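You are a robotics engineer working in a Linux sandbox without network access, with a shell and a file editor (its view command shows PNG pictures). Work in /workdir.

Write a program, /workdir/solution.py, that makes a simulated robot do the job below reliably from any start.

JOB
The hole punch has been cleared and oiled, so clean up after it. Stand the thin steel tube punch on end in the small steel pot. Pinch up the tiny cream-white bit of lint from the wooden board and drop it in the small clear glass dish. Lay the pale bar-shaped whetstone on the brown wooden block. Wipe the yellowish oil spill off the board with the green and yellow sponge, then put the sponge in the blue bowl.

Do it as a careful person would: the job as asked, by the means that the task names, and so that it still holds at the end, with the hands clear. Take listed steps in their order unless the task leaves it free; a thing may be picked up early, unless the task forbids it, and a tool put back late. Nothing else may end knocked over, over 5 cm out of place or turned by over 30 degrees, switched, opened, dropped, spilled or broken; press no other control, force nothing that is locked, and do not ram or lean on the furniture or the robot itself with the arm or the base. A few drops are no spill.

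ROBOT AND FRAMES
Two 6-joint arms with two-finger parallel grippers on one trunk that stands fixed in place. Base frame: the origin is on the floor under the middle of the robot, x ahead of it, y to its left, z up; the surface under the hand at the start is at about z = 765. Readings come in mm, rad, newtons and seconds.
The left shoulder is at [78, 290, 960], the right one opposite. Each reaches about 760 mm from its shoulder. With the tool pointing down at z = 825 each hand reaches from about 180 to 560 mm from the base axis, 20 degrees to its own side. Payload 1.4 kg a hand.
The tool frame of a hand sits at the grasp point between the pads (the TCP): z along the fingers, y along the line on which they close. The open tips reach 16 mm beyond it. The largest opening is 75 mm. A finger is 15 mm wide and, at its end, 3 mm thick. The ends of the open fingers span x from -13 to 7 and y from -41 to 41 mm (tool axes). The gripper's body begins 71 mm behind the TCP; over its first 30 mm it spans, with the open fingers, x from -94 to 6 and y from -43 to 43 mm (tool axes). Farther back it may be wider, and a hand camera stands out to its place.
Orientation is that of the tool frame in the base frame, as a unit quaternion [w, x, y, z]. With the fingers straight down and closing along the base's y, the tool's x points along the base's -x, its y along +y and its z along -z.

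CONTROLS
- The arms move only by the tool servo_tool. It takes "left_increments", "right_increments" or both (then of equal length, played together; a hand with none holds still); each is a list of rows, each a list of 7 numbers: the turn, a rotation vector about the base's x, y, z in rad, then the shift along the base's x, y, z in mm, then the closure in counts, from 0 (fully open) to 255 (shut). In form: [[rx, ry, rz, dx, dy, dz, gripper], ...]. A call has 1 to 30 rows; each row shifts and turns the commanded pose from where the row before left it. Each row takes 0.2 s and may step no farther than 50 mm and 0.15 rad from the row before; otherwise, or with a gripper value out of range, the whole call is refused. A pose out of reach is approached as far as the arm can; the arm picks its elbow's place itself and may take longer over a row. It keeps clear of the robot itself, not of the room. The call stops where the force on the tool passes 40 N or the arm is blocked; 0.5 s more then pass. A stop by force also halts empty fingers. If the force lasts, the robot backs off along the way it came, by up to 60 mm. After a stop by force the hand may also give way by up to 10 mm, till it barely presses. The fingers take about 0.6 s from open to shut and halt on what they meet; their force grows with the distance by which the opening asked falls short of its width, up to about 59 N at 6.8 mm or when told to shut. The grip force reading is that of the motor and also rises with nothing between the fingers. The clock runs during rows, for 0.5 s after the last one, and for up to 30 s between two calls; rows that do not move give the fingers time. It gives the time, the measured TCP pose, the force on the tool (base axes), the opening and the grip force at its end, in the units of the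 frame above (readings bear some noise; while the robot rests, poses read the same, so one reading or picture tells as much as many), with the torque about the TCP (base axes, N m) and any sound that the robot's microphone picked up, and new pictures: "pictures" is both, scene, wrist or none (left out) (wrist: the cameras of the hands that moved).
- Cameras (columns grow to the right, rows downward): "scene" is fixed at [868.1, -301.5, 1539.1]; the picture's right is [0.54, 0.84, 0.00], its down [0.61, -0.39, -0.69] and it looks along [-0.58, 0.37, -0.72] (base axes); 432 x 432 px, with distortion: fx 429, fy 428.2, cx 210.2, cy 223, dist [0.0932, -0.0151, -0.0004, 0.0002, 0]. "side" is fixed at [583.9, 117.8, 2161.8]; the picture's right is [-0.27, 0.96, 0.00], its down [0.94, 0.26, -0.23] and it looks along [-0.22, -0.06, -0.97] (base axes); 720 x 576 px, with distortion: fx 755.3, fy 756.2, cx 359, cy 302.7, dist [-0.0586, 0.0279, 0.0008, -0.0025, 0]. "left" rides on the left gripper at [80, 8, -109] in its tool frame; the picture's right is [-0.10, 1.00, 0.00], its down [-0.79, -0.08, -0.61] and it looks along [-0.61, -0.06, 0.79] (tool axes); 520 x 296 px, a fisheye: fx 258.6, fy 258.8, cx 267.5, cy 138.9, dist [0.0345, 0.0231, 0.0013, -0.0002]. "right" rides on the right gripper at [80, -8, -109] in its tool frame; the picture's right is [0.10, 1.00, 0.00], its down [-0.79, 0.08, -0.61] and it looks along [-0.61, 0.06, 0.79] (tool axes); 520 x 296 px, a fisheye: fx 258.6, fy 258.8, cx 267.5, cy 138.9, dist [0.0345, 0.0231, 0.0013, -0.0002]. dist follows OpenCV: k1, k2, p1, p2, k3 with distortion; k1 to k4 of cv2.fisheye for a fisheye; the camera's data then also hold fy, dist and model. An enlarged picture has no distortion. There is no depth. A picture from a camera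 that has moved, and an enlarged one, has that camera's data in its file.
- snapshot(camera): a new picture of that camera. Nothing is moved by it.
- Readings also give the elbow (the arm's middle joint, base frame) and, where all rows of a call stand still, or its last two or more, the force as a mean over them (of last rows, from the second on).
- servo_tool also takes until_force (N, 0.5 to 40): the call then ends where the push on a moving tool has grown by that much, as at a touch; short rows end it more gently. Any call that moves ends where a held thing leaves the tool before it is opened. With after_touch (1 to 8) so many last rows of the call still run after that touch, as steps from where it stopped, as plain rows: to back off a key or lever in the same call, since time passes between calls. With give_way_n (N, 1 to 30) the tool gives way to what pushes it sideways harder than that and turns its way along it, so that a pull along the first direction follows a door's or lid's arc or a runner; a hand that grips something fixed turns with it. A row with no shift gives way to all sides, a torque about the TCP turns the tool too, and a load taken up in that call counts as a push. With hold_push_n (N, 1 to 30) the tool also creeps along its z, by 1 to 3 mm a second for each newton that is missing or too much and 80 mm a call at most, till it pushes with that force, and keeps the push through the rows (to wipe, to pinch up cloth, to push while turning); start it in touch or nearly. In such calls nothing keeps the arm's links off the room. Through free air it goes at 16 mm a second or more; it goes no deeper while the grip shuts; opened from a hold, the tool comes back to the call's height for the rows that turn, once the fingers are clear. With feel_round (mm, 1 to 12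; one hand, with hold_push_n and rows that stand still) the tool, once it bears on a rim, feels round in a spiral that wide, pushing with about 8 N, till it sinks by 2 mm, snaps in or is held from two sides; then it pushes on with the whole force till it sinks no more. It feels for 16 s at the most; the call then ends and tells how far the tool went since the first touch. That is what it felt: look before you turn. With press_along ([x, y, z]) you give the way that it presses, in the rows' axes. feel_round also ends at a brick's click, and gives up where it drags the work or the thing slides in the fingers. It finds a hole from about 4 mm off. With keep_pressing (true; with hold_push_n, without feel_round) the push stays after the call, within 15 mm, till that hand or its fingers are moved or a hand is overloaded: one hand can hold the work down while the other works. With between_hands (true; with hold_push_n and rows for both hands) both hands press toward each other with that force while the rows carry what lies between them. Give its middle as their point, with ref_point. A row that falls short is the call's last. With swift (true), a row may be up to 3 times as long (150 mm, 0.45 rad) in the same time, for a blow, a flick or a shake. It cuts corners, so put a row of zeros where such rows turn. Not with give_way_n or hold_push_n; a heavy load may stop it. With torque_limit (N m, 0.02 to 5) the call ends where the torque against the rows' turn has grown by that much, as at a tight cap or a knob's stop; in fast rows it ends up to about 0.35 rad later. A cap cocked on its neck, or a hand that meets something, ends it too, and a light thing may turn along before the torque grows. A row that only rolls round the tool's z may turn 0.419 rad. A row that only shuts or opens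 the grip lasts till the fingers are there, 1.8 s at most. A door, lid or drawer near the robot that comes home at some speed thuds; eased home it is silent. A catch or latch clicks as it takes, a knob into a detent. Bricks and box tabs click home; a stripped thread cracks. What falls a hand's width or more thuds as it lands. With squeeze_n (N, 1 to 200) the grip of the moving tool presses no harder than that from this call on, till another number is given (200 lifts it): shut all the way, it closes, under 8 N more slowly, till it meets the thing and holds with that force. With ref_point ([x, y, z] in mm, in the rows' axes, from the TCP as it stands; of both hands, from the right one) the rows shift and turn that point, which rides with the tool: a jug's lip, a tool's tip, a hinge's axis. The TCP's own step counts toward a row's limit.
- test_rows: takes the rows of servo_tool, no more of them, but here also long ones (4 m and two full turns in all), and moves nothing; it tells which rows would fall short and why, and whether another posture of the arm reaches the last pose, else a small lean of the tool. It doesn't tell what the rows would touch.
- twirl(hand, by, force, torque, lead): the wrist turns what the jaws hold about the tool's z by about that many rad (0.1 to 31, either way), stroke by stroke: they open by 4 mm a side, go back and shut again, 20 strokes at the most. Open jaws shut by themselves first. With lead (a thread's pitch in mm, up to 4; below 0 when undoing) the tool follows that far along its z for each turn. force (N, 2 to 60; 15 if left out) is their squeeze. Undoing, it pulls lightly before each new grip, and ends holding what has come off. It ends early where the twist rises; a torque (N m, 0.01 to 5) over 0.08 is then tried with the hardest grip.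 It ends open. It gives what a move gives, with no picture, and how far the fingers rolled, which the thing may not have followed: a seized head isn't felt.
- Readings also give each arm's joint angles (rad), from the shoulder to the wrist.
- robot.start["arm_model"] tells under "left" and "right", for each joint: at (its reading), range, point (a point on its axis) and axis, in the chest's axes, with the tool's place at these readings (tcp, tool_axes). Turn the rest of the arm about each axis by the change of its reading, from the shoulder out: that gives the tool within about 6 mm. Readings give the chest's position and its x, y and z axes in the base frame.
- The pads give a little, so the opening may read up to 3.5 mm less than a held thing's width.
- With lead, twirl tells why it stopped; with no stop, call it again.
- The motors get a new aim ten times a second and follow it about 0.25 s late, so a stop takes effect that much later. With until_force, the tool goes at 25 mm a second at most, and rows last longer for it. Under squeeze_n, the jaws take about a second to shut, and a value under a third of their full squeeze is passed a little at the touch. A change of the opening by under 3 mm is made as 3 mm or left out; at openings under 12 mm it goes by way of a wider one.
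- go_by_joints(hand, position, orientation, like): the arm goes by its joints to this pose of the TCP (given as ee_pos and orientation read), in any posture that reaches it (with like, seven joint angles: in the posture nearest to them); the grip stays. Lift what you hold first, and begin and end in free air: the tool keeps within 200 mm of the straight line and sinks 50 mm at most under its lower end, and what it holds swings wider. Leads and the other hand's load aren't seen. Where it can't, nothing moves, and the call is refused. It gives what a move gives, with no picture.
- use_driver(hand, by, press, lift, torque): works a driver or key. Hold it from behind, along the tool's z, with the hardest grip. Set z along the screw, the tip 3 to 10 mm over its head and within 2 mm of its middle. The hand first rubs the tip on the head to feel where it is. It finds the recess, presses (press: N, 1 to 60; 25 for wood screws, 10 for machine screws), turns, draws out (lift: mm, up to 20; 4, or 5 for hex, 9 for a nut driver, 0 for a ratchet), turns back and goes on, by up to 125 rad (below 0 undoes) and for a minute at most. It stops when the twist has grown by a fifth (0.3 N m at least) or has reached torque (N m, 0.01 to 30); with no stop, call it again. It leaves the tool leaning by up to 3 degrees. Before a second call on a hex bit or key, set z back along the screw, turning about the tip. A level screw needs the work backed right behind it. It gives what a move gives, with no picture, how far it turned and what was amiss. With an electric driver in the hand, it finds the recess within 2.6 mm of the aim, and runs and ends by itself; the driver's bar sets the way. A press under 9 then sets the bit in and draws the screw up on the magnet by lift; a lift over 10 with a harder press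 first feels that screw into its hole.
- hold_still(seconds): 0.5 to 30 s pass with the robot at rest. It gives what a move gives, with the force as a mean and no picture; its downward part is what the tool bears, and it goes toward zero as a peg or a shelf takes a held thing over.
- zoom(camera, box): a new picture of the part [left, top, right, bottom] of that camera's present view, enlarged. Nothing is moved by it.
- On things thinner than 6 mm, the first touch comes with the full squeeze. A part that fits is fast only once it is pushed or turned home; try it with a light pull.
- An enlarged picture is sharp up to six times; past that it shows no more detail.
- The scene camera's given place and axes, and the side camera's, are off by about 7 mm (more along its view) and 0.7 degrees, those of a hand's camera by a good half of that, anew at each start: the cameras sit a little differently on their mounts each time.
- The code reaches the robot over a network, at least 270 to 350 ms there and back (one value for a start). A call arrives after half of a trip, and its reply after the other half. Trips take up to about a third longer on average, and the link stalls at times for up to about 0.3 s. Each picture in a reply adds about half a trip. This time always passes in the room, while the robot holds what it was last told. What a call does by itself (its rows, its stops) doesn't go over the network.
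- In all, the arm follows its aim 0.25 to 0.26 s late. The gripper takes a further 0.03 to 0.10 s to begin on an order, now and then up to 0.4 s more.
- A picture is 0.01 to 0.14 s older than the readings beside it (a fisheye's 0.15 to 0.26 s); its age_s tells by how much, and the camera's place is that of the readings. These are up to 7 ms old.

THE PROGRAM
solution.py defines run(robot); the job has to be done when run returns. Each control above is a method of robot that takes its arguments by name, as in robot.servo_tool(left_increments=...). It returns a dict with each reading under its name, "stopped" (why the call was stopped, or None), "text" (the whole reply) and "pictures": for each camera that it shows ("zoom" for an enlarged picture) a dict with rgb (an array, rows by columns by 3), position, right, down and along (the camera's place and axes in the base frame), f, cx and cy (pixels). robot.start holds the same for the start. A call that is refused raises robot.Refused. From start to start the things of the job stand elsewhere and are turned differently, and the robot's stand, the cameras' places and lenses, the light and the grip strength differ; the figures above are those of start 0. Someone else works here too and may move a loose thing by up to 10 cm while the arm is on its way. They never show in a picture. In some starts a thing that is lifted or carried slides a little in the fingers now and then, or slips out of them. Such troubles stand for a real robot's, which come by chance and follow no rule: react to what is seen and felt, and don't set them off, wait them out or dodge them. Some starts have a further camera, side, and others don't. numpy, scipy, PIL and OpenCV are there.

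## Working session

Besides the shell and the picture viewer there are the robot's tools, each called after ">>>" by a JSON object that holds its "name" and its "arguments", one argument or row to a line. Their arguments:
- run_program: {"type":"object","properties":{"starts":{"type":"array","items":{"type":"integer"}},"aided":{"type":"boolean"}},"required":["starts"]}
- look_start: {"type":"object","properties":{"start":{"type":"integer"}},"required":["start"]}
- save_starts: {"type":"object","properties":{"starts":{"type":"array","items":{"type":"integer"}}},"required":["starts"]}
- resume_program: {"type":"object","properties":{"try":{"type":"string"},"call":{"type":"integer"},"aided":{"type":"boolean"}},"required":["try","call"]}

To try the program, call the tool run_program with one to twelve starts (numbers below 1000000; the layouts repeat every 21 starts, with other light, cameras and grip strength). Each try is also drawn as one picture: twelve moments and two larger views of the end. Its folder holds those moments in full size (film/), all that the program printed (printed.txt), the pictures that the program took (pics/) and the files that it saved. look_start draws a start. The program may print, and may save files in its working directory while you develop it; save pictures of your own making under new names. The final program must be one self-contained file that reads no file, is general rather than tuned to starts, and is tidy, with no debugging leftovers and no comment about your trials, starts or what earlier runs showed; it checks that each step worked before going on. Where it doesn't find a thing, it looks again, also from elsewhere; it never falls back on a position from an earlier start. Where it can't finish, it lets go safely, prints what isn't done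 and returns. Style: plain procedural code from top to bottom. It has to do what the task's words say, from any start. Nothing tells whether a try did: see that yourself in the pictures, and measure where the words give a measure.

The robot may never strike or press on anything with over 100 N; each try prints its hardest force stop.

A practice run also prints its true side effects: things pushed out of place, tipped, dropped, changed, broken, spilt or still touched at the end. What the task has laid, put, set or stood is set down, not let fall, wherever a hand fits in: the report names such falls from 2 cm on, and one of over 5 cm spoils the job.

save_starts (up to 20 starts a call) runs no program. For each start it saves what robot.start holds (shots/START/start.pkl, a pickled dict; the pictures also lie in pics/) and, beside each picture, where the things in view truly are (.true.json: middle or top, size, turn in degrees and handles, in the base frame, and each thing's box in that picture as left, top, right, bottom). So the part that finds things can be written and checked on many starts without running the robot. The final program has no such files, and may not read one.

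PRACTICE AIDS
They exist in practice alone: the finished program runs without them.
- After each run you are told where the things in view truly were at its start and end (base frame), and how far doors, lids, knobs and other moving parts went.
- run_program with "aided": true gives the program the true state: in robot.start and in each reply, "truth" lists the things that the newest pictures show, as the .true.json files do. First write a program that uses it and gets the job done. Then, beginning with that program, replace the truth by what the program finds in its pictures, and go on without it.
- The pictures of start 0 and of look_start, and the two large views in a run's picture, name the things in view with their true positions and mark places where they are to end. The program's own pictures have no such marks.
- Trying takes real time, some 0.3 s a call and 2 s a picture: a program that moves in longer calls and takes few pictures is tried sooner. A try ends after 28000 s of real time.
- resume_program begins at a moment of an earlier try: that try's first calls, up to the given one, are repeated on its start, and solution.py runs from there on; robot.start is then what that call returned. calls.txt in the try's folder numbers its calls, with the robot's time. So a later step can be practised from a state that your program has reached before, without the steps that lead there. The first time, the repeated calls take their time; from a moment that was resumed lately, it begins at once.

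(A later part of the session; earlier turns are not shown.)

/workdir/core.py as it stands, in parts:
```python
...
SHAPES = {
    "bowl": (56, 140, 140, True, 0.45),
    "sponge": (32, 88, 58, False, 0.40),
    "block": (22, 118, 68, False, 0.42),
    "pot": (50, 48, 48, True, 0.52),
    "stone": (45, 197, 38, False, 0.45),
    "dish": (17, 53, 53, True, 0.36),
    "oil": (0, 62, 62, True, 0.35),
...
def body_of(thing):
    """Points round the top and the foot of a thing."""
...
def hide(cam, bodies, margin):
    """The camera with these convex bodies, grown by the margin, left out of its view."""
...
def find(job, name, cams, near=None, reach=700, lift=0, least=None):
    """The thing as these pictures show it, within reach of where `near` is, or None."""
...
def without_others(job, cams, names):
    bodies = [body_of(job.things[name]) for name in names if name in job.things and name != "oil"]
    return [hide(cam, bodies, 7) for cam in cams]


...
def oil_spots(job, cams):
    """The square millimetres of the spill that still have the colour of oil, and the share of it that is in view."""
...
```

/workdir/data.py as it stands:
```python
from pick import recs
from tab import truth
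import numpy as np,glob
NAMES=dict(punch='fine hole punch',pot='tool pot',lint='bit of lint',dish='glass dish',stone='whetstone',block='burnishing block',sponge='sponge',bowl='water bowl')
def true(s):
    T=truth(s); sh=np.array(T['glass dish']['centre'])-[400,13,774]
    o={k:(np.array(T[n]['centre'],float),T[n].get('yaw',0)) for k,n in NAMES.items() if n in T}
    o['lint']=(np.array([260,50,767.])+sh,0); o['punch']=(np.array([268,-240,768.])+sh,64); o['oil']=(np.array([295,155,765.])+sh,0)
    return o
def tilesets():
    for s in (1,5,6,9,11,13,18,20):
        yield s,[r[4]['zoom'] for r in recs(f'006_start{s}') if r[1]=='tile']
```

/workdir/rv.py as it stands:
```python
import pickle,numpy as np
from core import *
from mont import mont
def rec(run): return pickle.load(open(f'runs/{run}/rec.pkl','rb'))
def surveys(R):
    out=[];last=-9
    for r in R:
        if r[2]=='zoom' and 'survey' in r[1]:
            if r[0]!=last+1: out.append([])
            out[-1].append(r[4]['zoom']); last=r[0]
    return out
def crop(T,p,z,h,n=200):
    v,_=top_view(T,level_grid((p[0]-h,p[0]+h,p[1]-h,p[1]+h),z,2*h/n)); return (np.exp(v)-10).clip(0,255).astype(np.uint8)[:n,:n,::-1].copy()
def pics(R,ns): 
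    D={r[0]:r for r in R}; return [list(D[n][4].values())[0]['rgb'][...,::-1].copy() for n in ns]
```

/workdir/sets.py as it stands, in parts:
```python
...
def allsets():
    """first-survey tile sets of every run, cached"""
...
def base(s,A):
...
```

```bash
cd /workdir; sed -n 330,660p core.py
```

```text
                      for lo, hi in ((fit[a - 1, b], fit[a + 1, b]), (fit[a, b - 1], fit[a, b + 1])))
            pairs.append((grid[i, j], grid[i, j] + step * np.array([a + da - search, b + db - search, 0])))
    return np.array(pairs)


def register(lens, place, axes, tiles):
    """The shift and turn of the tool that make its camera's picture agree with the map, or None."""
    def camera(change):
        return carried(lens, turned(change[3:]) @ axes, place + change[:3])

    change = np.zeros(6)
    area = around(place + 70 * axes[:, 2], 230 + (place[2] - BOARD) / 2)
    for step, half, search, stride, tolerance in ((2.5, 12, 26, 5, 4), (2.5, 12, 8, 6, 2.5), (1.25, 18, 5, 10, 1.5)):
        pairs = matching_spots(camera(change), tiles, level_grid(area, BOARD, step), half, search, stride)
        if len(pairs) < 20:
            return None
        agree = cv2.findHomography(pairs[:, 0, :2], pairs[:, 1, :2], cv2.RANSAC, tolerance, maxIters=3000)[1]
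        pairs = pairs[agree.ravel() > 0]
        if len(pairs) < 20:
            return None
        pixels = project(camera(change), pairs[:, 0])
        change = least_squares(lambda c: np.r_[(project(camera(c), pairs[:, 1]) - pixels).ravel(), c[:3] / 6, c[3:] * 40],
                               change, loss="soft_l1", x_scale=[2] * 3 + [0.01] * 3).x
    return change if len(pairs) >= 35 else None


def lens_shift(lens):
    """How far the camera truly sits from its given place, by the outline of the open fingers, and a score."""
    outer = ((40.3, 12), (41.3, 10), (42.2, 5), (43, 0), (44, -5), (45, -10), (46.7, -15), (48.5, -20), (50.5, -25),
             (52.5, -30))
    inner = ((36.2, 10), (35.2, 5), (34.2, 0), (33.2, -5))
    pairs = ([((y - 1.2, z), (y + 1.2, z)) for y, z in outer] + [((y + 1.2, z), (y - 1.2, z)) for y, z in inner]
             + [((38.6, 12), (38.6, 17.5))] * 4)
    points = np.array([[(6, side * pair[k][0], pair[k][1]) for side in (-1, 1) for pair in pairs] for k in (0, 1)])
    light = blur(np.log(lens["rgb"].mean(2).astype(np.float32) + 10), 0.6)
    axes = np.array([lens["right"], lens["down"], lens["along"]])
    shift = np.zeros(3)
    for across, along in ((np.arange(-11, 11.1, 0.5), np.arange(-10, 11, 2)), (np.arange(-0.6, 0.7, 0.2), np.arange(-2, 2.1, 0.5))):
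        trials = shift + np.array(list(itertools.product(across, across, along))) @ axes
        on, off = (cv2.remap(light, uv, None, cv2.INTER_LINEAR)
                   for uv in project(lens, points[:, None] - trials[None, :, None]).astype(np.float32))
        scores = (off - on).clip(-0.3, 0.9).mean(1)
        shift = trials[scores.argmax()]
    return shift, scores.max()


# ---------------------------------------------------------------- the arms

def make_arm(start, side):
    model = start["arm_model"][side]
    chest = np.array(start["chest position"])
    axes = np.array(model["axis"])[JOINTS]
    limits = np.array(model["range"])[JOINTS] + [0.04, -0.04]
    limits[2, 0] = LEAST_ELBOW
    return SimpleNamespace(side=side, sign=1 if side == "left" else -1, at=np.array(model["at"])[JOINTS], limits=limits,
                           pivots=np.array(model["point"])[JOINTS] + chest, axes=axes / np.linalg.norm(axes, axis=1)[:, None],
                           tcp=np.array(model["tcp"]) + chest, tool=Rotation.from_matrix(np.array(model["tool_axes"]).T).as_matrix(),
                           error=np.zeros(9), mount=np.zeros(3), mount_score=0.45, opening=75, weight=0, load=None)


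def forward(arm, q):
    """For rows of joint angles: the tool's places and axes, the Jacobians and the joints' places."""
    turn, shift = np.eye(3)[None], np.zeros((len(q), 3))
    axes, pivots = [], []
    for i in range(6):
        pivots.append(turn @ arm.pivots[i] + shift)
        turn = turn @ turned(np.outer(q[:, i] - arm.at[i], arm.axes[i]))
        shift = pivots[i] - turn @ arm.pivots[i]
        axes.append(turn @ arm.axes[i])
    places, axes, pivots = turn @ arm.tcp + shift, np.stack(axes, 1), np.stack(pivots, 1)
    jacobians = np.concatenate([np.cross(axes, places[:, None] - pivots), axes], 2).transpose(0, 2, 1)
    return places, turn @ arm.tool, jacobians, pivots


def inverse(arm, places, axes):
    """The joint readings that bring the tool nearest to these poses on the map, and what they miss by."""
    q = np.tile(arm.at, (len(places), 1))
    scale = np.array([1, 1, 1, 400, 400, 400])
    for _ in range(30):
        at, turn, jacobians, _ = forward(arm, q + arm.error[:6])
        miss = np.hstack([places - arm.error[6:] - at, turn_between(turn, axes)]) * scale
        jacobians = jacobians * scale[:, None]
        pull = (miss[:, None] @ jacobians)[:, 0]
        free = np.where(pull < 0, q > arm.limits[:, 0], q < arm.limits[:, 1])
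        jacobians = jacobians * free[:, None]
        step = np.linalg.solve(jacobians.transpose(0, 2, 1) @ jacobians + 25 * np.eye(6), (pull * free)[..., None])[..., 0]
        q = np.clip(q + step / np.maximum(1, abs(step).max(1, keepdims=True) / 0.4), *arm.limits.T)
    return q, np.linalg.norm(miss, axis=1)


def joints(job, arm):
    return np.array(job.now[arm.side + "_joint angles"])[None, JOINTS]


def pose(job, arm):
    """Where the tool truly is on the map, as far as is known."""
    places, axes, _, _ = forward(arm, joints(job, arm) + arm.error[:6])
    return places[0] + arm.error[6:], axes[0]


def bearing(arm, place):
    return np.degrees(np.arctan2(place[1] - arm.pivots[0, 1], place[0] - arm.pivots[0, 0]))


def tool_points(arm, opening, load):
    return np.vstack(hand_parts(opening) + ([load.points] if load else []))


def command_for(arm, q):
    """The pose to ask for so that the soft joints come to rest at q under the weight in the hand."""
    places, axes, _, _ = forward(arm, q + forward(arm, q)[2][:, 2] * arm.weight / STIFFNESS)
    return places[0], axes[0]


def servo(job, arm, steps, **options):
    """Play these turns and shifts; a stop by force or a lost load is a setback."""
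    rows = [[*map(float, step), round(255 * (1 - arm.opening / 75))] for step in steps]
    for first in range(0, len(rows), 30):
        job.now = job.robot.servo_tool(**{arm.side + "_increments": rows[first:first + 30]}, **options)
        if arm.load and job.now[arm.side + "_width"] < HANDLING[arm.load.name].widths[0]:
            name, arm.load, arm.weight = arm.load.name, None, 0
            job.things[name] = moved_to(job.things[name], pose(job, arm)[0])
            raise Setback(f"the {name} left the fingers")
        if job.now["stopped"]:
            arm.weight = 0
            raise Setback(job.now["stopped"])


def move(job, arm, place, axes, speed=40, resting=False):
    """Go straight to a pose, by `speed` mm a row, bearing the load unless it is resting on something.

    A joint that works against gravity is led beyond its aim by the play that friction gives it, and then eased.
    """
    now, goal = joints(job, arm), inverse(arm, place[None], axes[None])[0]
    start = command_for(arm, now)
    arm.weight = HANDLING[arm.load.name].weight if arm.load and not resting else 0
    upward = np.sign(forward(arm, goal)[2][:, 2]) * (PLAY > 0)
    rising = upward * (goal - now) > 0.001
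    peak = command_for(arm, goal + rising * upward * (PLAY + 0.002 * arm.weight))
    step = step_between(start, peak)
    rows = int(max(np.linalg.norm(step[3:]) / speed, np.linalg.norm(step[:3]) / (0.04 + speed / 400))) + 1
    ease = [np.zeros(6), np.zeros(6), step_between(peak, command_for(arm, goal))] if rising.any() else []
    servo(job, arm, [step / rows] * rows + ease)


def lift(job, arm, height, speed):
    """Go straight up to a height, and make up for what the soft joints leave of the way."""
    place, axes = pose(job, arm)
    for _ in range(3):
        move(job, arm, np.r_[place[:2], height], axes, speed)
        if pose(job, arm)[0][2] > height - 8:
            break


def lower(job, arm, place, axes, heights):
    """Come down on a place by stages; each makes up for what the joints' friction left of the one before."""
    for height in heights:
        for _ in range(2):
            move(job, arm, np.r_[place[:2], min(place[2] + height, pose(job, arm)[0][2])], axes, 10)
            miss = pose(job, arm)[0] - place - height * UP
            if np.linalg.norm(miss[:2]) < 3.5 and miss[2] < 5:
                break


def touch_down(job, arm, place, axes):
    """From just above a place on the board, go on down until the board stops the tool."""
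    move(job, arm, place - 4 * UP, axes, 7)
    for _ in range(5):
        height = pose(job, arm)[0][2]
        servo(job, arm, [[0, 0, 0, 0, 0, -4]])
        if height - pose(job, arm)[0][2] < 1.5 and height < place[2] + 9:
            break


def grip(job, arm, opening, **options):
    arm.opening = opening
    servo(job, arm, np.zeros((3, 6)), **options)


def travel(job, arm, place, axes):
    """Go to a pose by the lowest way that keeps clear of the board and the things on it."""
    start, start_axes = pose(job, arm)
    points = tool_points(arm, job.now[arm.side + "_width"], arm.load)
    share = np.linspace(0, 1, 30)[:, None]
    turns = turned(share * turn_between(start_axes, axes)) @ start_axes
    for height in np.arange(min(start[2], place[2]), 1000, 10):
        first, last = (np.r_[p[:2], max(p[2], height)] for p in (start, place))
        way = first + share * (last - first)
        lowest = (way[:, 2:] + turns[:, 2] @ points.T).min()
        if lowest > BOARD + 25 and clearance(job, points, way, turns, [arm.load.name] if arm.load else []).min() > 20:
            break
    speed = 18 if arm.weight else 28 if arm.load else 40
    if first[2] > start[2] + 3:
        lift(job, arm, first[2], speed)
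    move(job, arm, last, axes, speed)
    if last[2] > place[2] + 3:
        move(job, arm, place, axes, speed)


def park(job, arm):
    """Take the arm out of the scene camera's view of the board."""
    place = arm.pivots[0] * [1, 1, 0] + 260 * unit(55 * arm.sign) + (BOARD + 195) * UP
    if np.linalg.norm(pose(job, arm)[0] - place) > 60:
        travel(job, arm, place, facing(55 * arm.sign, 15))


# ---------------------------------------------------------------- looking

def scene_pictures(job, area, span):
    """Enlarged pictures, each about `span` mm wide, that cover the area, with the robot left out of them."""
    cam = job.robot.start["pictures"]["scene"]
    size = np.array(cam["rgb"].shape[1::-1])
    grid = level_grid(area, BOARD + 20, 20).reshape(-1, 3)
    uv = project(cam, grid)
    uv = uv[((uv >= 0) & (uv < size)).all(1)]
    if len(uv) < 10:
        return []
    low, extent = uv.min(0), np.ptp(uv, axis=0)
    counts = np.ceil(extent / (span * cam["f"] / np.linalg.norm(grid.mean(0) - cam["position"]))).astype(int)
    side = int((extent / counts).max()) + 4
    pictures = []
    for corner in itertools.product(*(np.linspace(a, a + b - side, n) for a, b, n in zip(low, extent, counts))):
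        left, top = np.clip(corner, 0, size - side).astype(int).tolist()
        if ((uv > [left, top]) & (uv < [left + side, top + side])).all(1).sum() > 8:
            pictures.append(job.robot.zoom(camera="scene", box=[left, top, left + side, top + side])["pictures"]["zoom"])
    for arm in job.arms:
        place, axes = pose(job, arm)
        pivots = forward(arm, joints(job, arm) + arm.error[:6])[3][0] + arm.error[6:]
        parts = hand_parts(job.now[arm.side + "_width"]) + ([arm.load.points] if arm.load else [])
        links = [pivots[i:i + 2] for i in range(5)]
        pictures = [hide(hide(p, links, 65), [place + part @ axes.T for part in parts], 7) for p in pictures]
    return pictures


def hand_picture(job, arm, picture=None):
    """A picture of the hand's camera, placed on the map; what that takes corrects the arm's model."""
    picture = picture or job.robot.snapshot(camera=arm.side)["pictures"][arm.side]
    read_axes = Rotation.from_quat(np.roll(job.now[arm.side + "_orientation"], -1)).as_matrix()
    lens = carried(picture, read_axes.T, -read_axes.T @ job.now[arm.side + "_ee_pos"])
    width = job.now[arm.side + "_width"]
    if width > 74:
        shift, score = lens_shift(lens)
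        if score > arm.mount_score:
            arm.mount, arm.mount_score = shift, score
    lens = hide(carried(lens, np.eye(3), arm.mount), hand_parts(width)[:3] + ([arm.load.points] if arm.load else []), 4)
    change = register(lens, *pose(job, arm), job.tiles)
    if change is not None:
        effect = np.hstack([forward(arm, joints(job, arm) + arm.error[:6])[2][0], np.eye(6, 3)]) * ERROR_SPREAD
        noise = np.diag([0.5, 0.5, 0.5, 0.003, 0.003, 0.003]) ** 2
        arm.error = arm.error + ERROR_SPREAD * (effect.T @ np.linalg.solve(effect @ effect.T + noise, change))
    place, axes = pose(job, arm)
    return carried(lens, axes, place)


def without_others(job, cams, names):
    bodies = [body_of(job.things[name]) for name in names if name in job.things and name != "oil"]
    return [hide(cam, bodies, 7) for cam in cams]


def plainer_than(job, name):
    """The things that could be taken for this one, and those that are already put away."""
    order = list(SHAPES)
    return [other for other in order if other != name and (order.index(other) < order.index(name) or other in job.done)]


def survey(job):
    """Map the board afresh with the arms out of the way."""
    for arm in job.arms:
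        try:
            park(job, arm)
        except Setback as trouble:
            print("While clearing the view:", trouble)
    job.tiles = scene_pictures(job, WORK_AREA, 330)
    if job.edges is None:
        job.edges, job.first_tiles = board_edges(job.tiles), job.tiles


def changes(job):
    """The map divided by the first map, plain grey where nothing has changed, without what is already put away."""
    bodies = [body_of(things[name]) for things in (job.first_seen, job.things) for name in job.done - {"oil"}]
    return [hide(dict(now, rgb=(130 * (now["rgb"] + 10.0) / (first["rgb"] + 10.0) - 10).clip(0, 255),
                      clear=now["clear"] & first["clear"]), bodies, 10) for now, first in zip(job.tiles, job.first_tiles)]


def find_again(job, old, cams, reach):
    """A thing that was seen before. What looked just so on the first map, where it did not lie, is something else."""
    before = [hide(cam, [body_of(job.first_seen[old.name])], 7) for cam in job.first_tiles]
    for _ in range(3):
        new = find(job, old.name, cams, old, reach)
        if not new or not find(job, old.name, before, new, 4, 0, 0.65 * new.score):
            return new
        cams = [hide(cam, [body_of(new)], 3) for cam in cams]
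    return None


def find_all(job):
    """Find on the map what is still to be dealt with."""
    for name in SHAPES:
        if name not in job.done and not (name == "oil" and name in job.things):
            old = job.things.pop(name, None)
            cams = without_others(job, job.tiles, plainer_than(job, name))
            new = find_again(job, old, cams, 140) if old else find(job, name, cams)
            if old and not new and name == "lint":
                new = find(job, name, changes(job), old, 700, 0, 0.15)
            if old and not new:
                new = find_again(job, old, cams, 700)
            if new:
                job.things[name] = new
                job.first_seen.setdefault(name, new)


def search(job, name):
    """Look over the board with the hands' cameras for a thing that the scene camera does not show."""
    best = None
    for arm in job.arms:
        for heading, distance in itertools.product((15, -25, -60), (250, 400)):
            if best and best.score > 1.5 * SHAPES[name][4]:
                break
            place = arm.pivots[0] * [1, 1, 0] + distance * unit(heading * arm.sign) + (BOARD + 150) * UP
            travel(job, arm, place, facing(heading * arm.sign, 10))
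            cams = without_others(job, [hand_picture(job, arm)], plainer_than(job, name))
            least = 0.8 * SHAPES[name][4] if name == "punch" else None
            thing = find_again(job, job.first_seen[name], cams, 700) if name in job.first_seen else find(job, name, cams, least=least)
            if thing and (not best or thing.score > best.score):
                best = thing
        park(job, arm)
    if not best:
        raise Setback(f"the {name} is nowhere to be seen")
    job.things[name] = best
    job.first_seen.setdefault(name, best)
```

```bash
cd /workdir; sed -n 660,1100p core.py; cat shim.py
```

```text
def has_moved(job, arm, name):
    """Look at the thing from where the hand is, note where it lies, and tell whether it has been moved.

    A thing that is partly hidden may seem to have moved, so the new place has to fit clearly better than the old.
    """
    old = job.things[name]
    others = [other for other in plainer_than(job, name) if not arm.load or other != arm.load.name]
    close = without_others(job, [hand_picture(job, arm)], others)
    new = name in SEEN_CLOSE and find(job, name, close, old, 12, 0, SEEN_CLOSE[name])
    if new and abs(new.yaw - old.yaw) < 25:
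        new.score = old.score
        job.things[name] = new
        return False
    if job.alarms.count(name) > 1:
        return False
    scene = without_others(job, scene_pictures(job, around(old.top, 120 + SHAPES[name][1] / 2), 480), others)
    for cams in (scene, close):
        new = find_again(job, old, cams, 120)
        if new:
            unmoved = best_match(job, name, cams, old.top, 5, 2, old.yaw + np.array([-3, 0, 3]), 0)
            if new.score < max(0.65 * old.score, (1.3 if arm.load else 1.1) * unmoved.score):
                return False
            if np.linalg.norm(new.top - old.top) < 9 and abs(new.yaw - old.yaw) < 10:
                return False
            job.things[name] = new
            job.alarms.append(name)
            return True
    return False


# ---------------------------------------------------------------- planning

def strain(job, arm, poses, rise, points, skip):
    """The cost of each pose: out of reach there or `rise` above, nearly stretched out, or close to things."""
    places, axes = (np.array(part) for part in zip(*poses))
    q, miss = inverse(arm, np.vstack([places, places + rise * UP]), np.vstack([axes, axes]))
    cost = 2 * miss.clip(0, 50) + 5 * (0.95 - q[:, 2]).clip(0) + 5 * (abs(q[:, 5]) - 1.6).clip(0)
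    gap = clearance(job, points, places, axes, skip)
    return cost.reshape(2, -1).max(0) + 0.06 * (25 - gap).clip(0) + 0.4 * (5 - gap).clip(0)


def grasp_pose(thing, turn, pitch, shift):
    how = HANDLING[thing.name]
    axes = facing(thing.yaw + turn, pitch)
    return np.r_[thing.top[:2], BOARD + how.level] + shift * unit(thing.yaw + turn) - how.pad * axes[:, 2], axes


def as_load(thing, place, axes):
    """The thing as the hand holds it at this pose: its points, and the one that is to go to the goal."""
    heading = np.degrees(np.arctan2(-axes[0, 1], axes[1, 1]))
    anchor = np.r_[thing.top[:2], BOARD]
    if thing.name == "punch":
        anchor += 3 * UP - 17 * unit(heading)
    anchor = (anchor - place) @ axes
    return SimpleNamespace(name=thing.name, points=(body_of(thing) - place) @ axes - [0, anchor[1], 0],
                           anchor=anchor * [1, 0, 1], pitch=np.degrees(np.arctan2(axes[:, 2] @ unit(heading), -axes[2, 2])),
                           taken=(place, axes))


def release_pose(job, arm, load):
    """The best pose in which to let go of the load at its goal, and its cost."""
    how = HANDLING[load.name]
    goal = job.things[how.goal]
    pitches = {"punch": (55, 48), "lint": (10, 20, 30, 40, 50), "stone": (load.pitch,),
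               "sponge": (load.pitch, load.pitch + 10, load.pitch + 20, load.pitch - 10)}[load.name]
    offsets = {"punch": (6,), "stone": (0, -7, -14, -21)}.get(load.name, (0,))
    ahead = bearing(arm, goal.top)
    poses, costs = [], []
    for swing, pitch, offset in itertools.product(range(-45, 46, 9), pitches, offsets):
        axes = facing(ahead + swing, pitch)
        poses.append((np.r_[goal.top[:2], BOARD + how.rest] + offset * unit(ahead) - axes @ load.anchor, axes))
        askew = abs(unit(ahead + swing) @ unit(goal.yaw + 90)) if load.name == "stone" else 0
        costs.append(0.005 * abs(swing) + 0.05 * abs(pitch - pitches[0]) + 0.1 * abs(offset - offsets[0]) + 0.4 * askew)
    costs += strain(job, arm, poses, how.rise, tool_points(arm, how.release, load), (load.name, how.goal))
    return poses[costs.argmin()], costs.min()


def choose_grasp(job, name):
    """The arm and the grasp with which the thing is best taken and brought to its goal.

    The hands take turns at the lint: a crumb that does not hold one way round may hold the other.
    """
    thing, how = job.things[name], HANDLING[name]
    turns = range(-360, 361, 15 if name == "lint" else 180)
    options = []
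    for arm in job.arms:
        grasps = [g for g in itertools.product(turns, how.pitches, how.shifts) if abs(thing.yaw + g[0]) <= 110]
        costs = strain(job, arm, [grasp_pose(thing, *g) for g in grasps], 40, tool_points(arm, how.opening, None), (name,))
        for (turn, pitch, shift), cost in zip(grasps, costs):
            cost += (0.025 if name == "stone" else 0.08) * abs(pitch - how.pitches[0]) + 0.1 * abs(shift - how.shifts[0])
            cost += name == "lint" and arm is job.last_arm
            options.append((cost + 0.005 * abs(thing.yaw + turn - bearing(arm, thing.top)), arm, (turn, pitch, shift)))
    best = (25, None, None)
    for cost, arm, grasp in sorted(options, key=lambda option: option[0])[:60]:
        if cost < best[0]:
            cost += release_pose(job, arm, as_load(thing, *grasp_pose(thing, *grasp)))[1]
            best = min(best, (cost, arm, grasp), key=lambda option: option[0])
    if best[1] is None:
        raise Setback(f"the {name} or the {how.goal} is out of reach")
    return best[1:]


# ---------------------------------------------------------------- the steps

def pick_up(job, name):
    """Take the thing and lift it off the board; returns the arm that holds it."""
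    how = HANDLING[name]
    arm, grasp = choose_grasp(job, name)
    for approach, height in ((travel, 90), (move, 40)):
        place, axes = grasp_pose(job.things[name], *grasp)
        approach(job, arm, place + height * UP, axes)
        if has_moved(job, arm, name):
            raise Setback(f"the {name} has been moved")
    place, axes = grasp_pose(job.things[name], *grasp)
    arm.opening = how.opening
    if how.pad:
        lower(job, arm, place, axes, (22, 10))
        touch_down(job, arm, place, axes)
    else:
        lower(job, arm, place, axes, (30, 14, 0))
        if pose(job, arm)[0][2] > place[2] + 9:
            raise Setback(f"the fingers do not go down beside the {name}")
    job.last_arm = arm
    grip(job, arm, 0, squeeze_n=how.squeeze)
    if not how.widths[0] <= job.now[arm.side + "_width"] <= how.widths[1]:
        raise Setback(f"the {name} is not between the fingers")
    place, axes = pose(job, arm)
    arm.load = as_load(job.things[name], place, axes)
    lift(job, arm, place[2] + 35, 12)
    return arm


def let_go(job, arm, opening):
    """Open the fingers and draw them back."""
    arm.load = None
    grip(job, arm, opening)
    place, axes = pose(job, arm)
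    move(job, arm, place - 45 * axes[:, 2] + 20 * UP, axes, 15)
    arm.opening = 75


def put_down(job, arm):
    """Bring the load over its goal, lower it and let go."""
    name, how = arm.load.name, HANDLING[arm.load.name]
    while True:
        (place, axes), cost = release_pose(job, arm, arm.load)
        if cost > 25:
            raise Setback(f"the {how.goal} is out of reach")
        entry = place - how.slant * unit(bearing(arm, place))
        travel(job, arm, entry + (how.rise + 8) * UP, axes)
        if not has_moved(job, arm, how.goal):
            break
    lower(job, arm, entry, axes, (how.rise, how.rise / 2))
    move(job, arm, place, axes, 8)
    if pose(job, arm)[0][2] > place[2] + 5:
        move(job, arm, place, axes, 8)
    if how.weight:
        move(job, arm, *pose(job, arm), 8, resting=True)
        if abs(pose(job, arm)[0][2] - place[2]) > 15:
            raise Setback(f"the {name} does not come to rest on the {how.goal}")
    let_go(job, arm, how.release)
    job.things[name] = moved_to(job.things[name], job.things[how.goal].top)


def oil_spots(job, cams):
    """The square millimetres of the spill that still have the colour of oil, and the share of it that is in view."""
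    spill = job.things["oil"].top
    grid = level_grid(around(spill, 130), BOARD, 1)
    view, seen = top_view(without_others(job, cams, ["bowl"]), grid)
    distance = np.linalg.norm(grid - spill, axis=-1)
    if not seen.any():
        return np.zeros((0, 3)), 0
    colour = blur(tint("oil", against_board(view, seen, off_board(job, grid) < 0, 150)), 1.5)
    seen &= cv2.dilate(colour, np.ones((11, 11))) < 2.5
    return grid[seen & (colour > 0.55) & (distance < 50)], seen[distance < 42].mean()


def wipe(job, arm):
    """Rub the sponge over the spill, there and back, until the scene camera shows no more oil."""
    centre = job.things["oil"].top
    eye = job.robot.start["pictures"]["scene"]["position"]
    away = (centre - eye) * [1, 1, 0] / np.linalg.norm((centre - eye)[:2])
    points = tool_points(arm, job.now[arm.side + "_width"], arm.load)
    for _ in range(5):
        ways = []
        for swing, side in itertools.product(range(-60, 61, 15), (1, -1)):
            heading = bearing(arm, centre) + swing
            axes = facing(heading, arm.load.pitch)
            spots = np.array([centre + u * unit(heading) + side * v * unit(heading + 90)
                              for u, v in ((-13, 68), (-13, -55), (13, -55), (13, 55))])
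            poses = [(spot - axes @ arm.load.anchor, axes) for spot in spots]
            cost = strain(job, arm, poses, 30, points, ("sponge",)).max() + 0.1 * (off_board(job, spots) + 50).clip(0).max()
            ways.append((cost + 0.004 * abs(swing), [place for place, _ in poses], axes))
        _, places, axes = min(ways, key=lambda way: way[0])
        travel(job, arm, places[0] + 25 * UP, axes)
        lower(job, arm, places[0], axes, (8,))
        move(job, arm, places[0] - 5 * UP, axes, 6)
        steps = [np.r_[0, 0, 0, (b - a) / n] for a, b, n in zip(places, places[1:], (12, 3, 11)) for _ in range(n)]
        servo(job, arm, steps, hold_push_n=5, press_along=[0, 0, -1])
        move(job, arm, pose(job, arm)[0] + 30 * UP, axes, 12)
        for height in (90, 140):
            travel(job, arm, job.things["oil"].top + 25 * away + height * UP - axes @ arm.load.anchor, axes)
            sponge = pose(job, arm)[0] + arm.load.points @ axes.T
            pictures = scene_pictures(job, around(job.things["oil"].top, 110), 480)
            left, in_view = oil_spots(job, [hide(picture, [sponge], 12) for picture in pictures])
            if in_view > 0.95:
                break
        if len(left) < 12 and in_view > 0.8:
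            job.done.add("oil")
            return
        centre = left.mean(0) if len(left) else centre


def recover(job, name):
    """After a setback: put back what a hand still holds, and get the fingers open and off the board."""
    for arm in job.arms:
        try:
            if arm.load:
                place, axes = arm.load.taken
                travel(job, arm, place + 30 * UP, axes)
                lower(job, arm, place, axes, (15, 3))
                move(job, arm, *pose(job, arm), 8, resting=True)
        except Setback as trouble:
            print("While putting back:", trouble)
        try:
            if arm.opening < 75 or pose(job, arm)[0][2] < BOARD + 80:
                let_go(job, arm, arm.opening or np.clip(job.now[arm.side + "_width"] + 15, HANDLING[name].release, 75))
        except Setback as trouble:
            print("While drawing back:", trouble)


def rod_in_pot(job):
    """Whether something shows in the mouth of the pot that was not there on the first map."""
    def mouth(tiles, top):
        grid = level_grid((top[0] - 45, top[0] + 45, top[1] - 45, top[1] + 45), top[2], 0.6)[:150, :150]
        return blur(top_view(tiles, grid)[0].mean(2), 0.8).astype(float)

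    top = job.things["pot"].top
    before = mouth(job.first_tiles, job.first_seen["pot"].top)
    (dy, dx), _ = cv2.phaseCorrelate(before.copy(), mouth(job.tiles, top), cv2.createHanningWindow((150, 150), cv2.CV_64F))
    after = mouth(job.tiles, top + 0.6 * np.array([dx, dy, 0]))
    after -= np.median(after - before)
    change = np.maximum(after - cv2.dilate(before, np.ones((3, 3))), cv2.erode(before, np.ones((3, 3))) - after)
    return (change[np.hypot(*np.mgrid[-75:75, -75:75]) < 43] > 0.15).sum() > 42


def is_in_place(job, name):
    """Whether the map shows the thing in or on its goal; if so, both are noted as done."""
    goal = job.things.get(HANDLING[name].goal)
    if goal is None:
        return False
    if name == "punch":
        thing = rod_in_pot(job) and SimpleNamespace(name="pot", top=goal.top + 35 * UP, yaw=0)
    else:
        cams, lift, least, spare = {"lint": (changes(job), 6, 0.2, -6), "stone": (job.tiles, 22, 0.4, -9),
                                    "sponge": (job.tiles, 19, 0.3, -30)}[name]
        thing = find(job, name, cams, goal, 45, lift, least)
        if thing and outside(goal.name, goal.yaw, *(thing.top - goal.top)[:2]) > spare:
            thing = None
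    if thing:
        job.things[name] = thing
        job.done |= {name, HANDLING[name].goal}
    return bool(thing)


def run(robot):
    job = SimpleNamespace(robot=robot, now=robot.start, things={}, done=set(), edges=None, first_seen={}, last_arm=None, alarms=[],
                          arms=[make_arm(robot.start, side) for side in ("left", "right")])
    survey(job)
    job.now, parked = robot.start, job.now
    for arm in job.arms:
        hand_picture(job, arm, robot.start["pictures"][arm.side])
    job.now = parked
    for name, how in HANDLING.items():
        for _ in range(8):
            try:
                find_all(job)
                to_wipe = name == "sponge" and "oil" not in job.done
                for needed in [how.goal, name] + ["oil"] * to_wipe:
                    if needed not in job.things:
                        search(job, needed)
                arm = pick_up(job, name)
                if to_wipe:
                    wipe(job, arm)
                try:
                    put_down(job, arm)
                except Setback as trouble:
                    if not arm.load:
                        raise
                    print(f"Second try at putting the {name} down: {trouble}")
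                    put_down(job, arm)
            except (Setback, robot.Refused) as trouble:
                print(f"Setback with the {name}: {trouble}")
                recover(job, name)
            survey(job)
            if is_in_place(job, name):
                break
    undone = [f"the {name} is not at the {how.goal}" for name, how in HANDLING.items() if name not in job.done]
    undone += ["the oil is not wiped up"] * ("oil" not in job.done)
    print("Not done: " + "; ".join(undone) if undone else "All done.")


# ---- development shim
import pickle as _pk, sys as _sys, time as _time, traceback as _tb
_LOG = open('log.txt', 'w'); _REC = []; _N = [0]; _T = {}; _J = []
np.set_printoptions(suppress=True, linewidth=250, precision=1)
_NAMES = {'fine hole punch': 'punch', 'tool pot': 'pot', 'bit of lint': 'lint', 'glass dish': 'dish', 'whetstone': 'stone', 'burnishing block': 'block', 'sponge': 'sponge', 'water bowl': 'bowl'}
def _log(*a): print(*a, file=_LOG, flush=True)
def _stack():
    f = _sys._getframe(2); n = []
    while f and f.f_code.co_name != 'run':
        if not f.f_code.co_name.startswith(('_', '<')) and f.f_code.co_name not in ('servo', 'move'): n.append(f.f_code.co_name)
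        f = f.f_back
    return '/'.join(n[::-1])
class _Robot:
    def __init__(s, r): s.r = r; s.start = r.start; s.Refused = r.Refused
    def __getattr__(s, name):
        def _call(**k):
            r = getattr(s.r, name)(**k); _N[0] += 1; where = _stack()
            _REC.append((_N[0], where, name, {a: b for a, b in r.items() if a != 'pictures'}, r.get('pictures'), k))
            if name == 'servo_tool':
                h = 'left' if 'left_increments' in k else 'right'; rows = np.array(k[h + '_increments'])
                R = Rotation.from_quat(np.roll(r[h + '_orientation'], -1)).as_matrix()
                e = Rotation.from_matrix(R @ np.diag([-1., 1, -1])).as_euler('ZYX', degrees=True) * [1, -1, 1]
                x = [l[:110] for l in r['text'].split('\n') if not l.startswith(('left_', 'right_', 'chest', 't:', 'left joints', 'right joints', 'stops so'))]
                _log(_N[0], where, h[0], f"t{r['t']}", len(rows), 'd', rows[:, 3:6].sum(0).round(), 'p', np.round(r[h + '_ee_pos']), e.round(), 'el', round(r[h + '_joint angles'][3], 2), 'F', np.round(r[h + '_contact_force']), 'w', r[h + '_width'], x or '')
            for t in r.get('truth') or []:
                n = _NAMES.get(t['name'])
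                if n and (n not in _T or np.linalg.norm(np.array(t['centre']) - _T[n]) > 1.5):
                    _T[n] = np.array(t['centre']); _log('   TRUE', _N[0], n, t['centre'], 'yaw', t.get('yaw'), 'tilt', t.get('tilt'), t.get('foot_top_z'))
            return r
        return _call
def _wrap(name, show):
    f = globals()[name]
    def _g(*a, **k):
        r = f(*a, **k); t = show(a, r)
        if t: _log('  ', name, t)
        return r
    globals()[name] = _g
_wrap('register', lambda a, r: 'FAIL' if r is None else f'{r[:3]} {np.degrees(r[3:])}')
_wrap('find', lambda a, r: f'{a[1]} {"w" if a[2] and a[2][0].get("model") == "fisheye" else "s"} ' + (f'{r.top} {r.yaw:.0f} s{r.score:.2f}' if r else 'none'))
_wrap('choose_grasp', lambda a, r: f'{r[0].side} {r[1]}')
_wrap('oil_spots', lambda a, r: f'{len(r[0])} {r[1]:.2f}')
_wrap('is_in_place', lambda a, r: f'{a[1]} {r} cpu {_time.process_time():.0f}')
_wrap('recover', lambda a, r: 'done')
_mv = move
def move(job, arm, place, axes, *a, **k):
    if not _J: _J.append(job)
    try: _mv(job, arm, place, axes, *a, **k)
    finally:
        p, R = pose(job, arm); _LOG.seek(_LOG.tell() - 1); _log(' | to', place.round(), 'err', (p - place).round(), round(np.degrees(np.linalg.norm(turn_between(axes, R))), 1))
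move.__name__ = '_move'
_run = run
def run(robot):
    _REC.append((0, 'start', 'start', {a: b for a, b in robot.start.items() if a != 'pictures'}, robot.start['pictures'], {}))
    try: _run(_Robot(robot))
    except Exception: _log(_tb.format_exc()); raise
    finally: _pk.dump(_REC, open('rec.pkl', 'wb'))
```

```bash
cd /workdir; cat d10.py; cat sets.py; cat lg.sh sm.sh; ls runs; ls shots | tr '\n' ' '
```

```text
from sets import *
import sys
from multiprocessing import Pool
kind=sys.argv[1]
C=allsets()
def one(s):
    A=C[s]; job=base(s,A); job.things={n:t for n,t in job.things.items() if list(SHAPES).index(n)<list(SHAPES).index(kind)}
    tr=true(s%21)[kind][0]+(job.things['dish'].top-true(s%21)['dish'][0])*[1,1,0]
    cams=without_others(job,A,list(job.things))
    t=find(job,kind,cams,SimpleNamespace(top=tr,yaw=0),20,0,0.01)
    f=find(job,kind,[hide(c,[body_of(t)],7) for c in cams],None,700,0,0.01)
    h=55 if kind=='punch' else 30
    return s,t,f,crop(A,t.top,768,h,130),crop(A,f.top,768,h,130)
with Pool(os.cpu_count()) as p: O=p.map(one,sorted(C))
ims=[];lab=[]
for s,t,f,a,b in O:
    print(s,round(t.score,2),round(f.score,2),f.top[:2].round(),end=' | '); ims+=[a,b]; lab+=[f'{s} T{t.score:.2f}',f'F{f.score:.2f}']
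mont(ims,'v/a.png',8,1,lab)
import pickle,glob,os,re,numpy as np
from rv import *
from data import true,tilesets
def allsets():
    """first-survey tile sets of every run, cached"""
    C=pickle.load(open('v/sets.pkl','rb')) if os.path.exists('v/sets.pkl') else {s:T for s,T in tilesets()}
    n=len(C)
    for d in sorted(glob.glob('runs/0*_start*')):
        run=os.path.basename(d); s=int(run.split('start')[1])
        if int(run[:3])>=7 and s not in C and os.path.exists(d+'/rec.pkl'):
            C[s]=surveys(rec(run))[0]
    if len(C)!=n or not os.path.exists('v/sets.pkl'): pickle.dump(C,open('v/sets.pkl','wb'))
    return C

def base(s,A):
    f=f'v/base{s}.pkl'
    if os.path.exists(f): return pickle.load(open(f,'rb'))
    job=SimpleNamespace(edges=board_edges(A),things={},done=set())
    for n in list(SHAPES)[:7]:
        t=find(job,n,without_others(job,A,list(job.things)))
        if t: job.things[n]=t
    pickle.dump(job,open(f,'wb')); return job
# lg.sh RUN from to [width]
awk -v a=$2 -v b=$3 '/^[0-9]/{n=$1} n>=a&&n<=b' runs/$1/log.txt | sed -E 's/ +/ /g; s/\[ /[/g; s/\.([] ])/\1/g; s/pick_up/pu/; s/put_down/pd/; s/ el [0-9.]+//' | cut -c1-${4:-170}
# sm.sh RUN from to : terse log
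bash lg.sh $1 $2 $3 400 | grep -v "find .* none" | grep -v -E "^ find (${4:-bowl|sponge|block|stone|dish|oil|pot|lint|punch}) s" | sed -E 's/ t[0-9.]+ [0-9]+ d \[[^]]*\]//; s/ tilt ([0-9]+) \[[^]]*\]/ \1/; s/\.0//g; s/, / /g; s/; the commanded pose is now the measured one//; s/stopped in row/STOP/' | cut -c1-175
003_start0
004_start0
005_start2
005_start3
006_start1
006_start11
006_start13
006_start18
006_start20
006_start5
006_start6
006_start9
007_start0
007_start4
008_start0
008_start4
009_start2
009_start30
009_start31
009_start33
009_start36
009_start39
010_start39
011_start30
012_start33
013_start33
014_start46
014_start51
014_start52
014_start60
015_start44
015_start51
015_start57
015_start60
016_start64
016_start66
016_start68
016_start69
016_start70
016_start71
0 1 10 11 12 13 14 15 16 17 18 19 2 20 21 22 23 24 25 26 27 28 29 3 30 31 32 33 34 35 36 37 38 39 4 5 6 7 8 9 
```

```bash
cd /workdir; for r in runs/01[2-6]*; do echo "$r $(grep -h '^   find' $r/log.txt 2>/dev/null | head -9 | awk '{printf "%s:%s ", $2, $NF}')"; done
```

```text
runs/012_start33 
runs/013_start33 
runs/014_start46 bowl:s0.88 sponge:s0.82 block:s0.96 pot:s0.94 stone:s0.76 dish:s0.53 oil:s0.69 punch:s0.76 lint:s0.80 
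runs/014_start51 bowl:s0.88 sponge:s0.65 block:s0.76 pot:s0.90 stone:s0.78 dish:s0.45 oil:s0.94 punch:s0.65 lint:s0.83 
runs/014_start52 bowl:s0.93 sponge:s0.70 block:s0.88 pot:s0.95 stone:s0.81 dish:s0.52 oil:s0.83 punch:s0.72 lint:s0.84 
runs/014_start60 bowl:s0.91 sponge:s0.64 block:s0.93 pot:s0.94 stone:s0.79 dish:s0.58 oil:s0.92 punch:s0.78 lint:s0.76 
runs/015_start44 bowl:s0.84 sponge:s0.64 block:s0.86 pot:s0.92 stone:s0.79 dish:s0.54 oil:s0.85 punch:s0.73 lint:s0.76 
runs/015_start51 bowl:s0.88 sponge:s0.65 block:s0.76 pot:s0.90 stone:s0.78 dish:s0.45 oil:s0.94 punch:s0.65 lint:s0.83 
runs/015_start57 bowl:s0.69 sponge:s0.67 block:s0.68 pot:s0.95 stone:s0.60 dish:s0.51 oil:s0.81 punch:s0.68 lint:s0.66 
runs/015_start60 bowl:s0.91 sponge:s0.64 block:s0.93 pot:s0.94 stone:s0.79 dish:s0.58 oil:s0.92 punch:s0.78 lint:s0.76 
runs/016_start64 bowl:s0.88 sponge:s0.77 block:s0.89 pot:s0.80 stone:s0.78 dish:s0.55 oil:s0.72 punch:s0.66 lint:s0.82 
runs/016_start66 bowl:s0.70 sponge:s0.60 block:s0.56 pot:s1.00 stone:s0.60 dish:s0.46 oil:s0.72 punch:s0.45 lint:s0.66 
runs/016_start68 bowl:s0.94 sponge:s0.75 block:s0.94 pot:s0.75 stone:s0.84 dish:s0.52 oil:s0.92 punch:s0.75 lint:s0.78 
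runs/016_start69 bowl:s0.81 sponge:s0.82 block:s0.91 pot:s0.84 stone:s0.73 dish:s0.51 oil:s0.99 punch:s0.76 lint:s0.74 
runs/016_start70 bowl:s0.88 sponge:s0.78 block:s0.66 pot:s0.98 stone:s0.66 dish:s0.37 oil:s0.99 punch:none lint:s0.85 
runs/016_start71 bowl:s0.93 sponge:s0.78 block:s0.92 pot:s0.96 stone:s0.87 dish:s0.54 oil:s0.84 punch:s0.68 lint:s0.82 
```

```bash
cd /workdir; export OMP_NUM_THREADS=1; time python3 d10.py dish
```

```text
multiprocessing.pool.RemoteTraceback: 
"""
Traceback (most recent call last):
  File "/workdir/d10.py", line 8, in one
    tr=true(s%21)[kind][0]+(job.things['dish'].top-true(s%21)['dish'][0])*[1,1,0]
                            ~~~~~~~~~~^^^^^^^^
KeyError: 'dish'
"""

The above exception was the direct cause of the following exception:

Traceback (most recent call last):
  File "/workdir/d10.py", line 14, in <module>
    with Pool(os.cpu_count()) as p: O=p.map(one,sorted(C))
                                      ~~~~~^^^^^^^^^^^^^^^
KeyError: 'dish'

real	0m7.770s
user	0m6.561s
sys	0m1.187s
```

```bash
cd /workdir; export OMP_NUM_THREADS=1; cat > d20.py <<'E'
from sets import *
import sys
from multiprocessing import Pool
kinds=sys.argv[1:]
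C=allsets()
def one(a):
    kind,s=a
    A=C[s]; job=base(s,A); off=(job.things['bowl'].top-true(s%21)['bowl'][0])*[1,1,0]
    job.things={n:t for n,t in job.things.items() if list(SHAPES).index(n)<list(SHAPES).index(kind)}
    tr=true(s%21)[kind][0]+off
    cams=without_others(job,A,list(job.things))
    t=find(job,kind,cams,SimpleNamespace(top=tr,yaw=0),25,0,0.01)
    f=find(job,kind,[hide(c,[body_of(t)],7) for c in cams],None,700,0,0.01)
    return s,t.score,f.score if f else 0
for kind in kinds:
    with Pool(os.cpu_count()) as p: O=p.map(one,[(kind,s) for s in sorted(C)])
    O=np.array(O); print(kind,len(O),'least',SHAPES[kind][4],'true lowest',[(int(s),round(t,2)) for s,t,f in O[np.argsort(O[:,1])[:5]].tolist()],'false highest',[(int(s),round(f,2)) for s,t,f in O[np.argsort(-O[:,2])[:5]].tolist()],'min margin',(O[:,1]-O[:,2]).min().round(2),flush=True)
E
time python3 d20.py dish block pot stone sponge bowl oil
```

```text
dish 28 least 0.36 true lowest [(70, 0.37), (5, 0.43), (9, 0.43), (66, 0.46), (51, 0.48)] false highest [(20, 0.28), (46, 0.27), (39, 0.27), (60, 0.25), (33, 0.25)] min margin 0.16
block 28 least 0.42 true lowest [(5, 0.55), (66, 0.55), (39, 0.66), (70, 0.66), (31, 0.67)] false highest [(46, 0.3), (64, 0.28), (5, 0.28), (60, 0.26), (18, 0.26)] min margin 0.27
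pot 28 least 0.52 true lowest [(68, 0.75), (0, 0.8), (20, 0.8), (64, 0.8), (1, 0.81)] false highest [(66, 0.65), (5, 0.64), (64, 0.56), (11, 0.52), (6, 0.51)] min margin 0.25
stone 28 least 0.45 true lowest [(5, 0.59), (66, 0.6), (57, 0.61), (39, 0.63), (18, 0.66)] false highest [(51, 0.49), (46, 0.48), (60, 0.48), (1, 0.47), (33, 0.47)] min margin 0.17
sponge 28 least 0.4 true lowest [(66, 0.6), (18, 0.61), (6, 0.62), (39, 0.63), (44, 0.64)] false highest [(11, 0.24), (1, 0.24), (6, 0.23), (69, 0.22), (66, 0.22)] min margin 0.38
bowl 28 least 0.45 true lowest [(57, 0.7), (66, 0.7), (11, 0.7), (4, 0.73), (30, 0.77)] false highest [(13, 0.18), (1, 0.16), (69, 0.14), (0, 0.14), (36, 0.13)] min margin 0.57
oil 28 least 0.35 true lowest [(64, 0.71), (66, 0.74), (9, 0.77), (20, 0.78), (36, 0.78)] false highest [(30, 0.18), (71, 0.18), (0, 0.17), (70, 0.16), (57, 0.16)] min margin 0.58
real	2m9.777s
user	3m50.411s
sys	0m7.065s
```

```bash
cd /workdir; python3 - <<'E'
s=open('core.py').read()
s=s.replace('"dish": (17, 53, 53, True, 0.36)','"dish": (17, 53, 53, True, 0.31)')
old='''            if new.score < max(0.65 * old.score, (1.3 if arm.load else 1.1) * unmoved.score):
                return False
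            if np.linalg.norm(new.top - old.top) < 9 and abs(new.yaw - old.yaw) < 10:
                return False
'''
new='''            shift = np.linalg.norm(new.top - old.top)
            if new.score < max((0.85 if shift < 28 else 0.65) * old.score, (1.3 if arm.load else 1.1) * unmoved.score):
                return False
            if shift < 9 and abs(new.yaw - old.yaw) < 10:
                return False
'''
assert old in s; s=s.replace(old,new)
old='''    undone += ["the oil is not wiped up"] * ("oil" not in job.done)
'''
new='''    if "oil" not in job.things or not is_clean(*oil_spots(job, job.tiles)):
        undone.append("the oil is not wiped up")
'''
assert old in s; s=s.replace(old,new)
s=s.replace('''        if len(left) < 12 and in_view > 0.8:
''','''        if is_clean(left, in_view):
''')
s=s.replace('''def wipe(job, arm):
''','''def is_clean(spots, in_view):
    return len(spots) < 12 and in_view > 0.8


def wipe(job, arm):
''')
open('core.py','w').write(s)
E
cat core.py shim.py > solution.py; python3 -c "import ast;ast.parse(open('solution.py').read())"; cat fin.py
```

```text
# fin.py RUN... : before/after crops of the goals from the first and last survey
import sys
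from rv import *
rows=[]
for run in sys.argv[1:]:
    R=rec(run); S=surveys(R); A=S[0]; B=S[-1][-len(A):]
    job=SimpleNamespace(edges=board_edges(A),things={})
    T={}
    for n in ('bowl','sponge','block','pot','stone','dish','oil'):
        t=find(job,n,without_others(job,A,list(job.things)))
        if t: job.things[n]=t
    T=job.things
    ims=[crop(B,T['pot'].top,815,50,170),crop(B,T['dish'].top,775,45,170),crop(B,T['block'].top,800,125,170),crop(A,T['oil'].top,765,85,170),crop(B,T['oil'].top,765,85,170),crop(B,T['bowl'].top,810,90,170)]
    cv2.putText(ims[0],run,(3,165),0,0.45,(0,255,255),1)
    rows.append(np.hstack(ims))
cv2.imwrite('v/a.png',np.vstack(rows))
```

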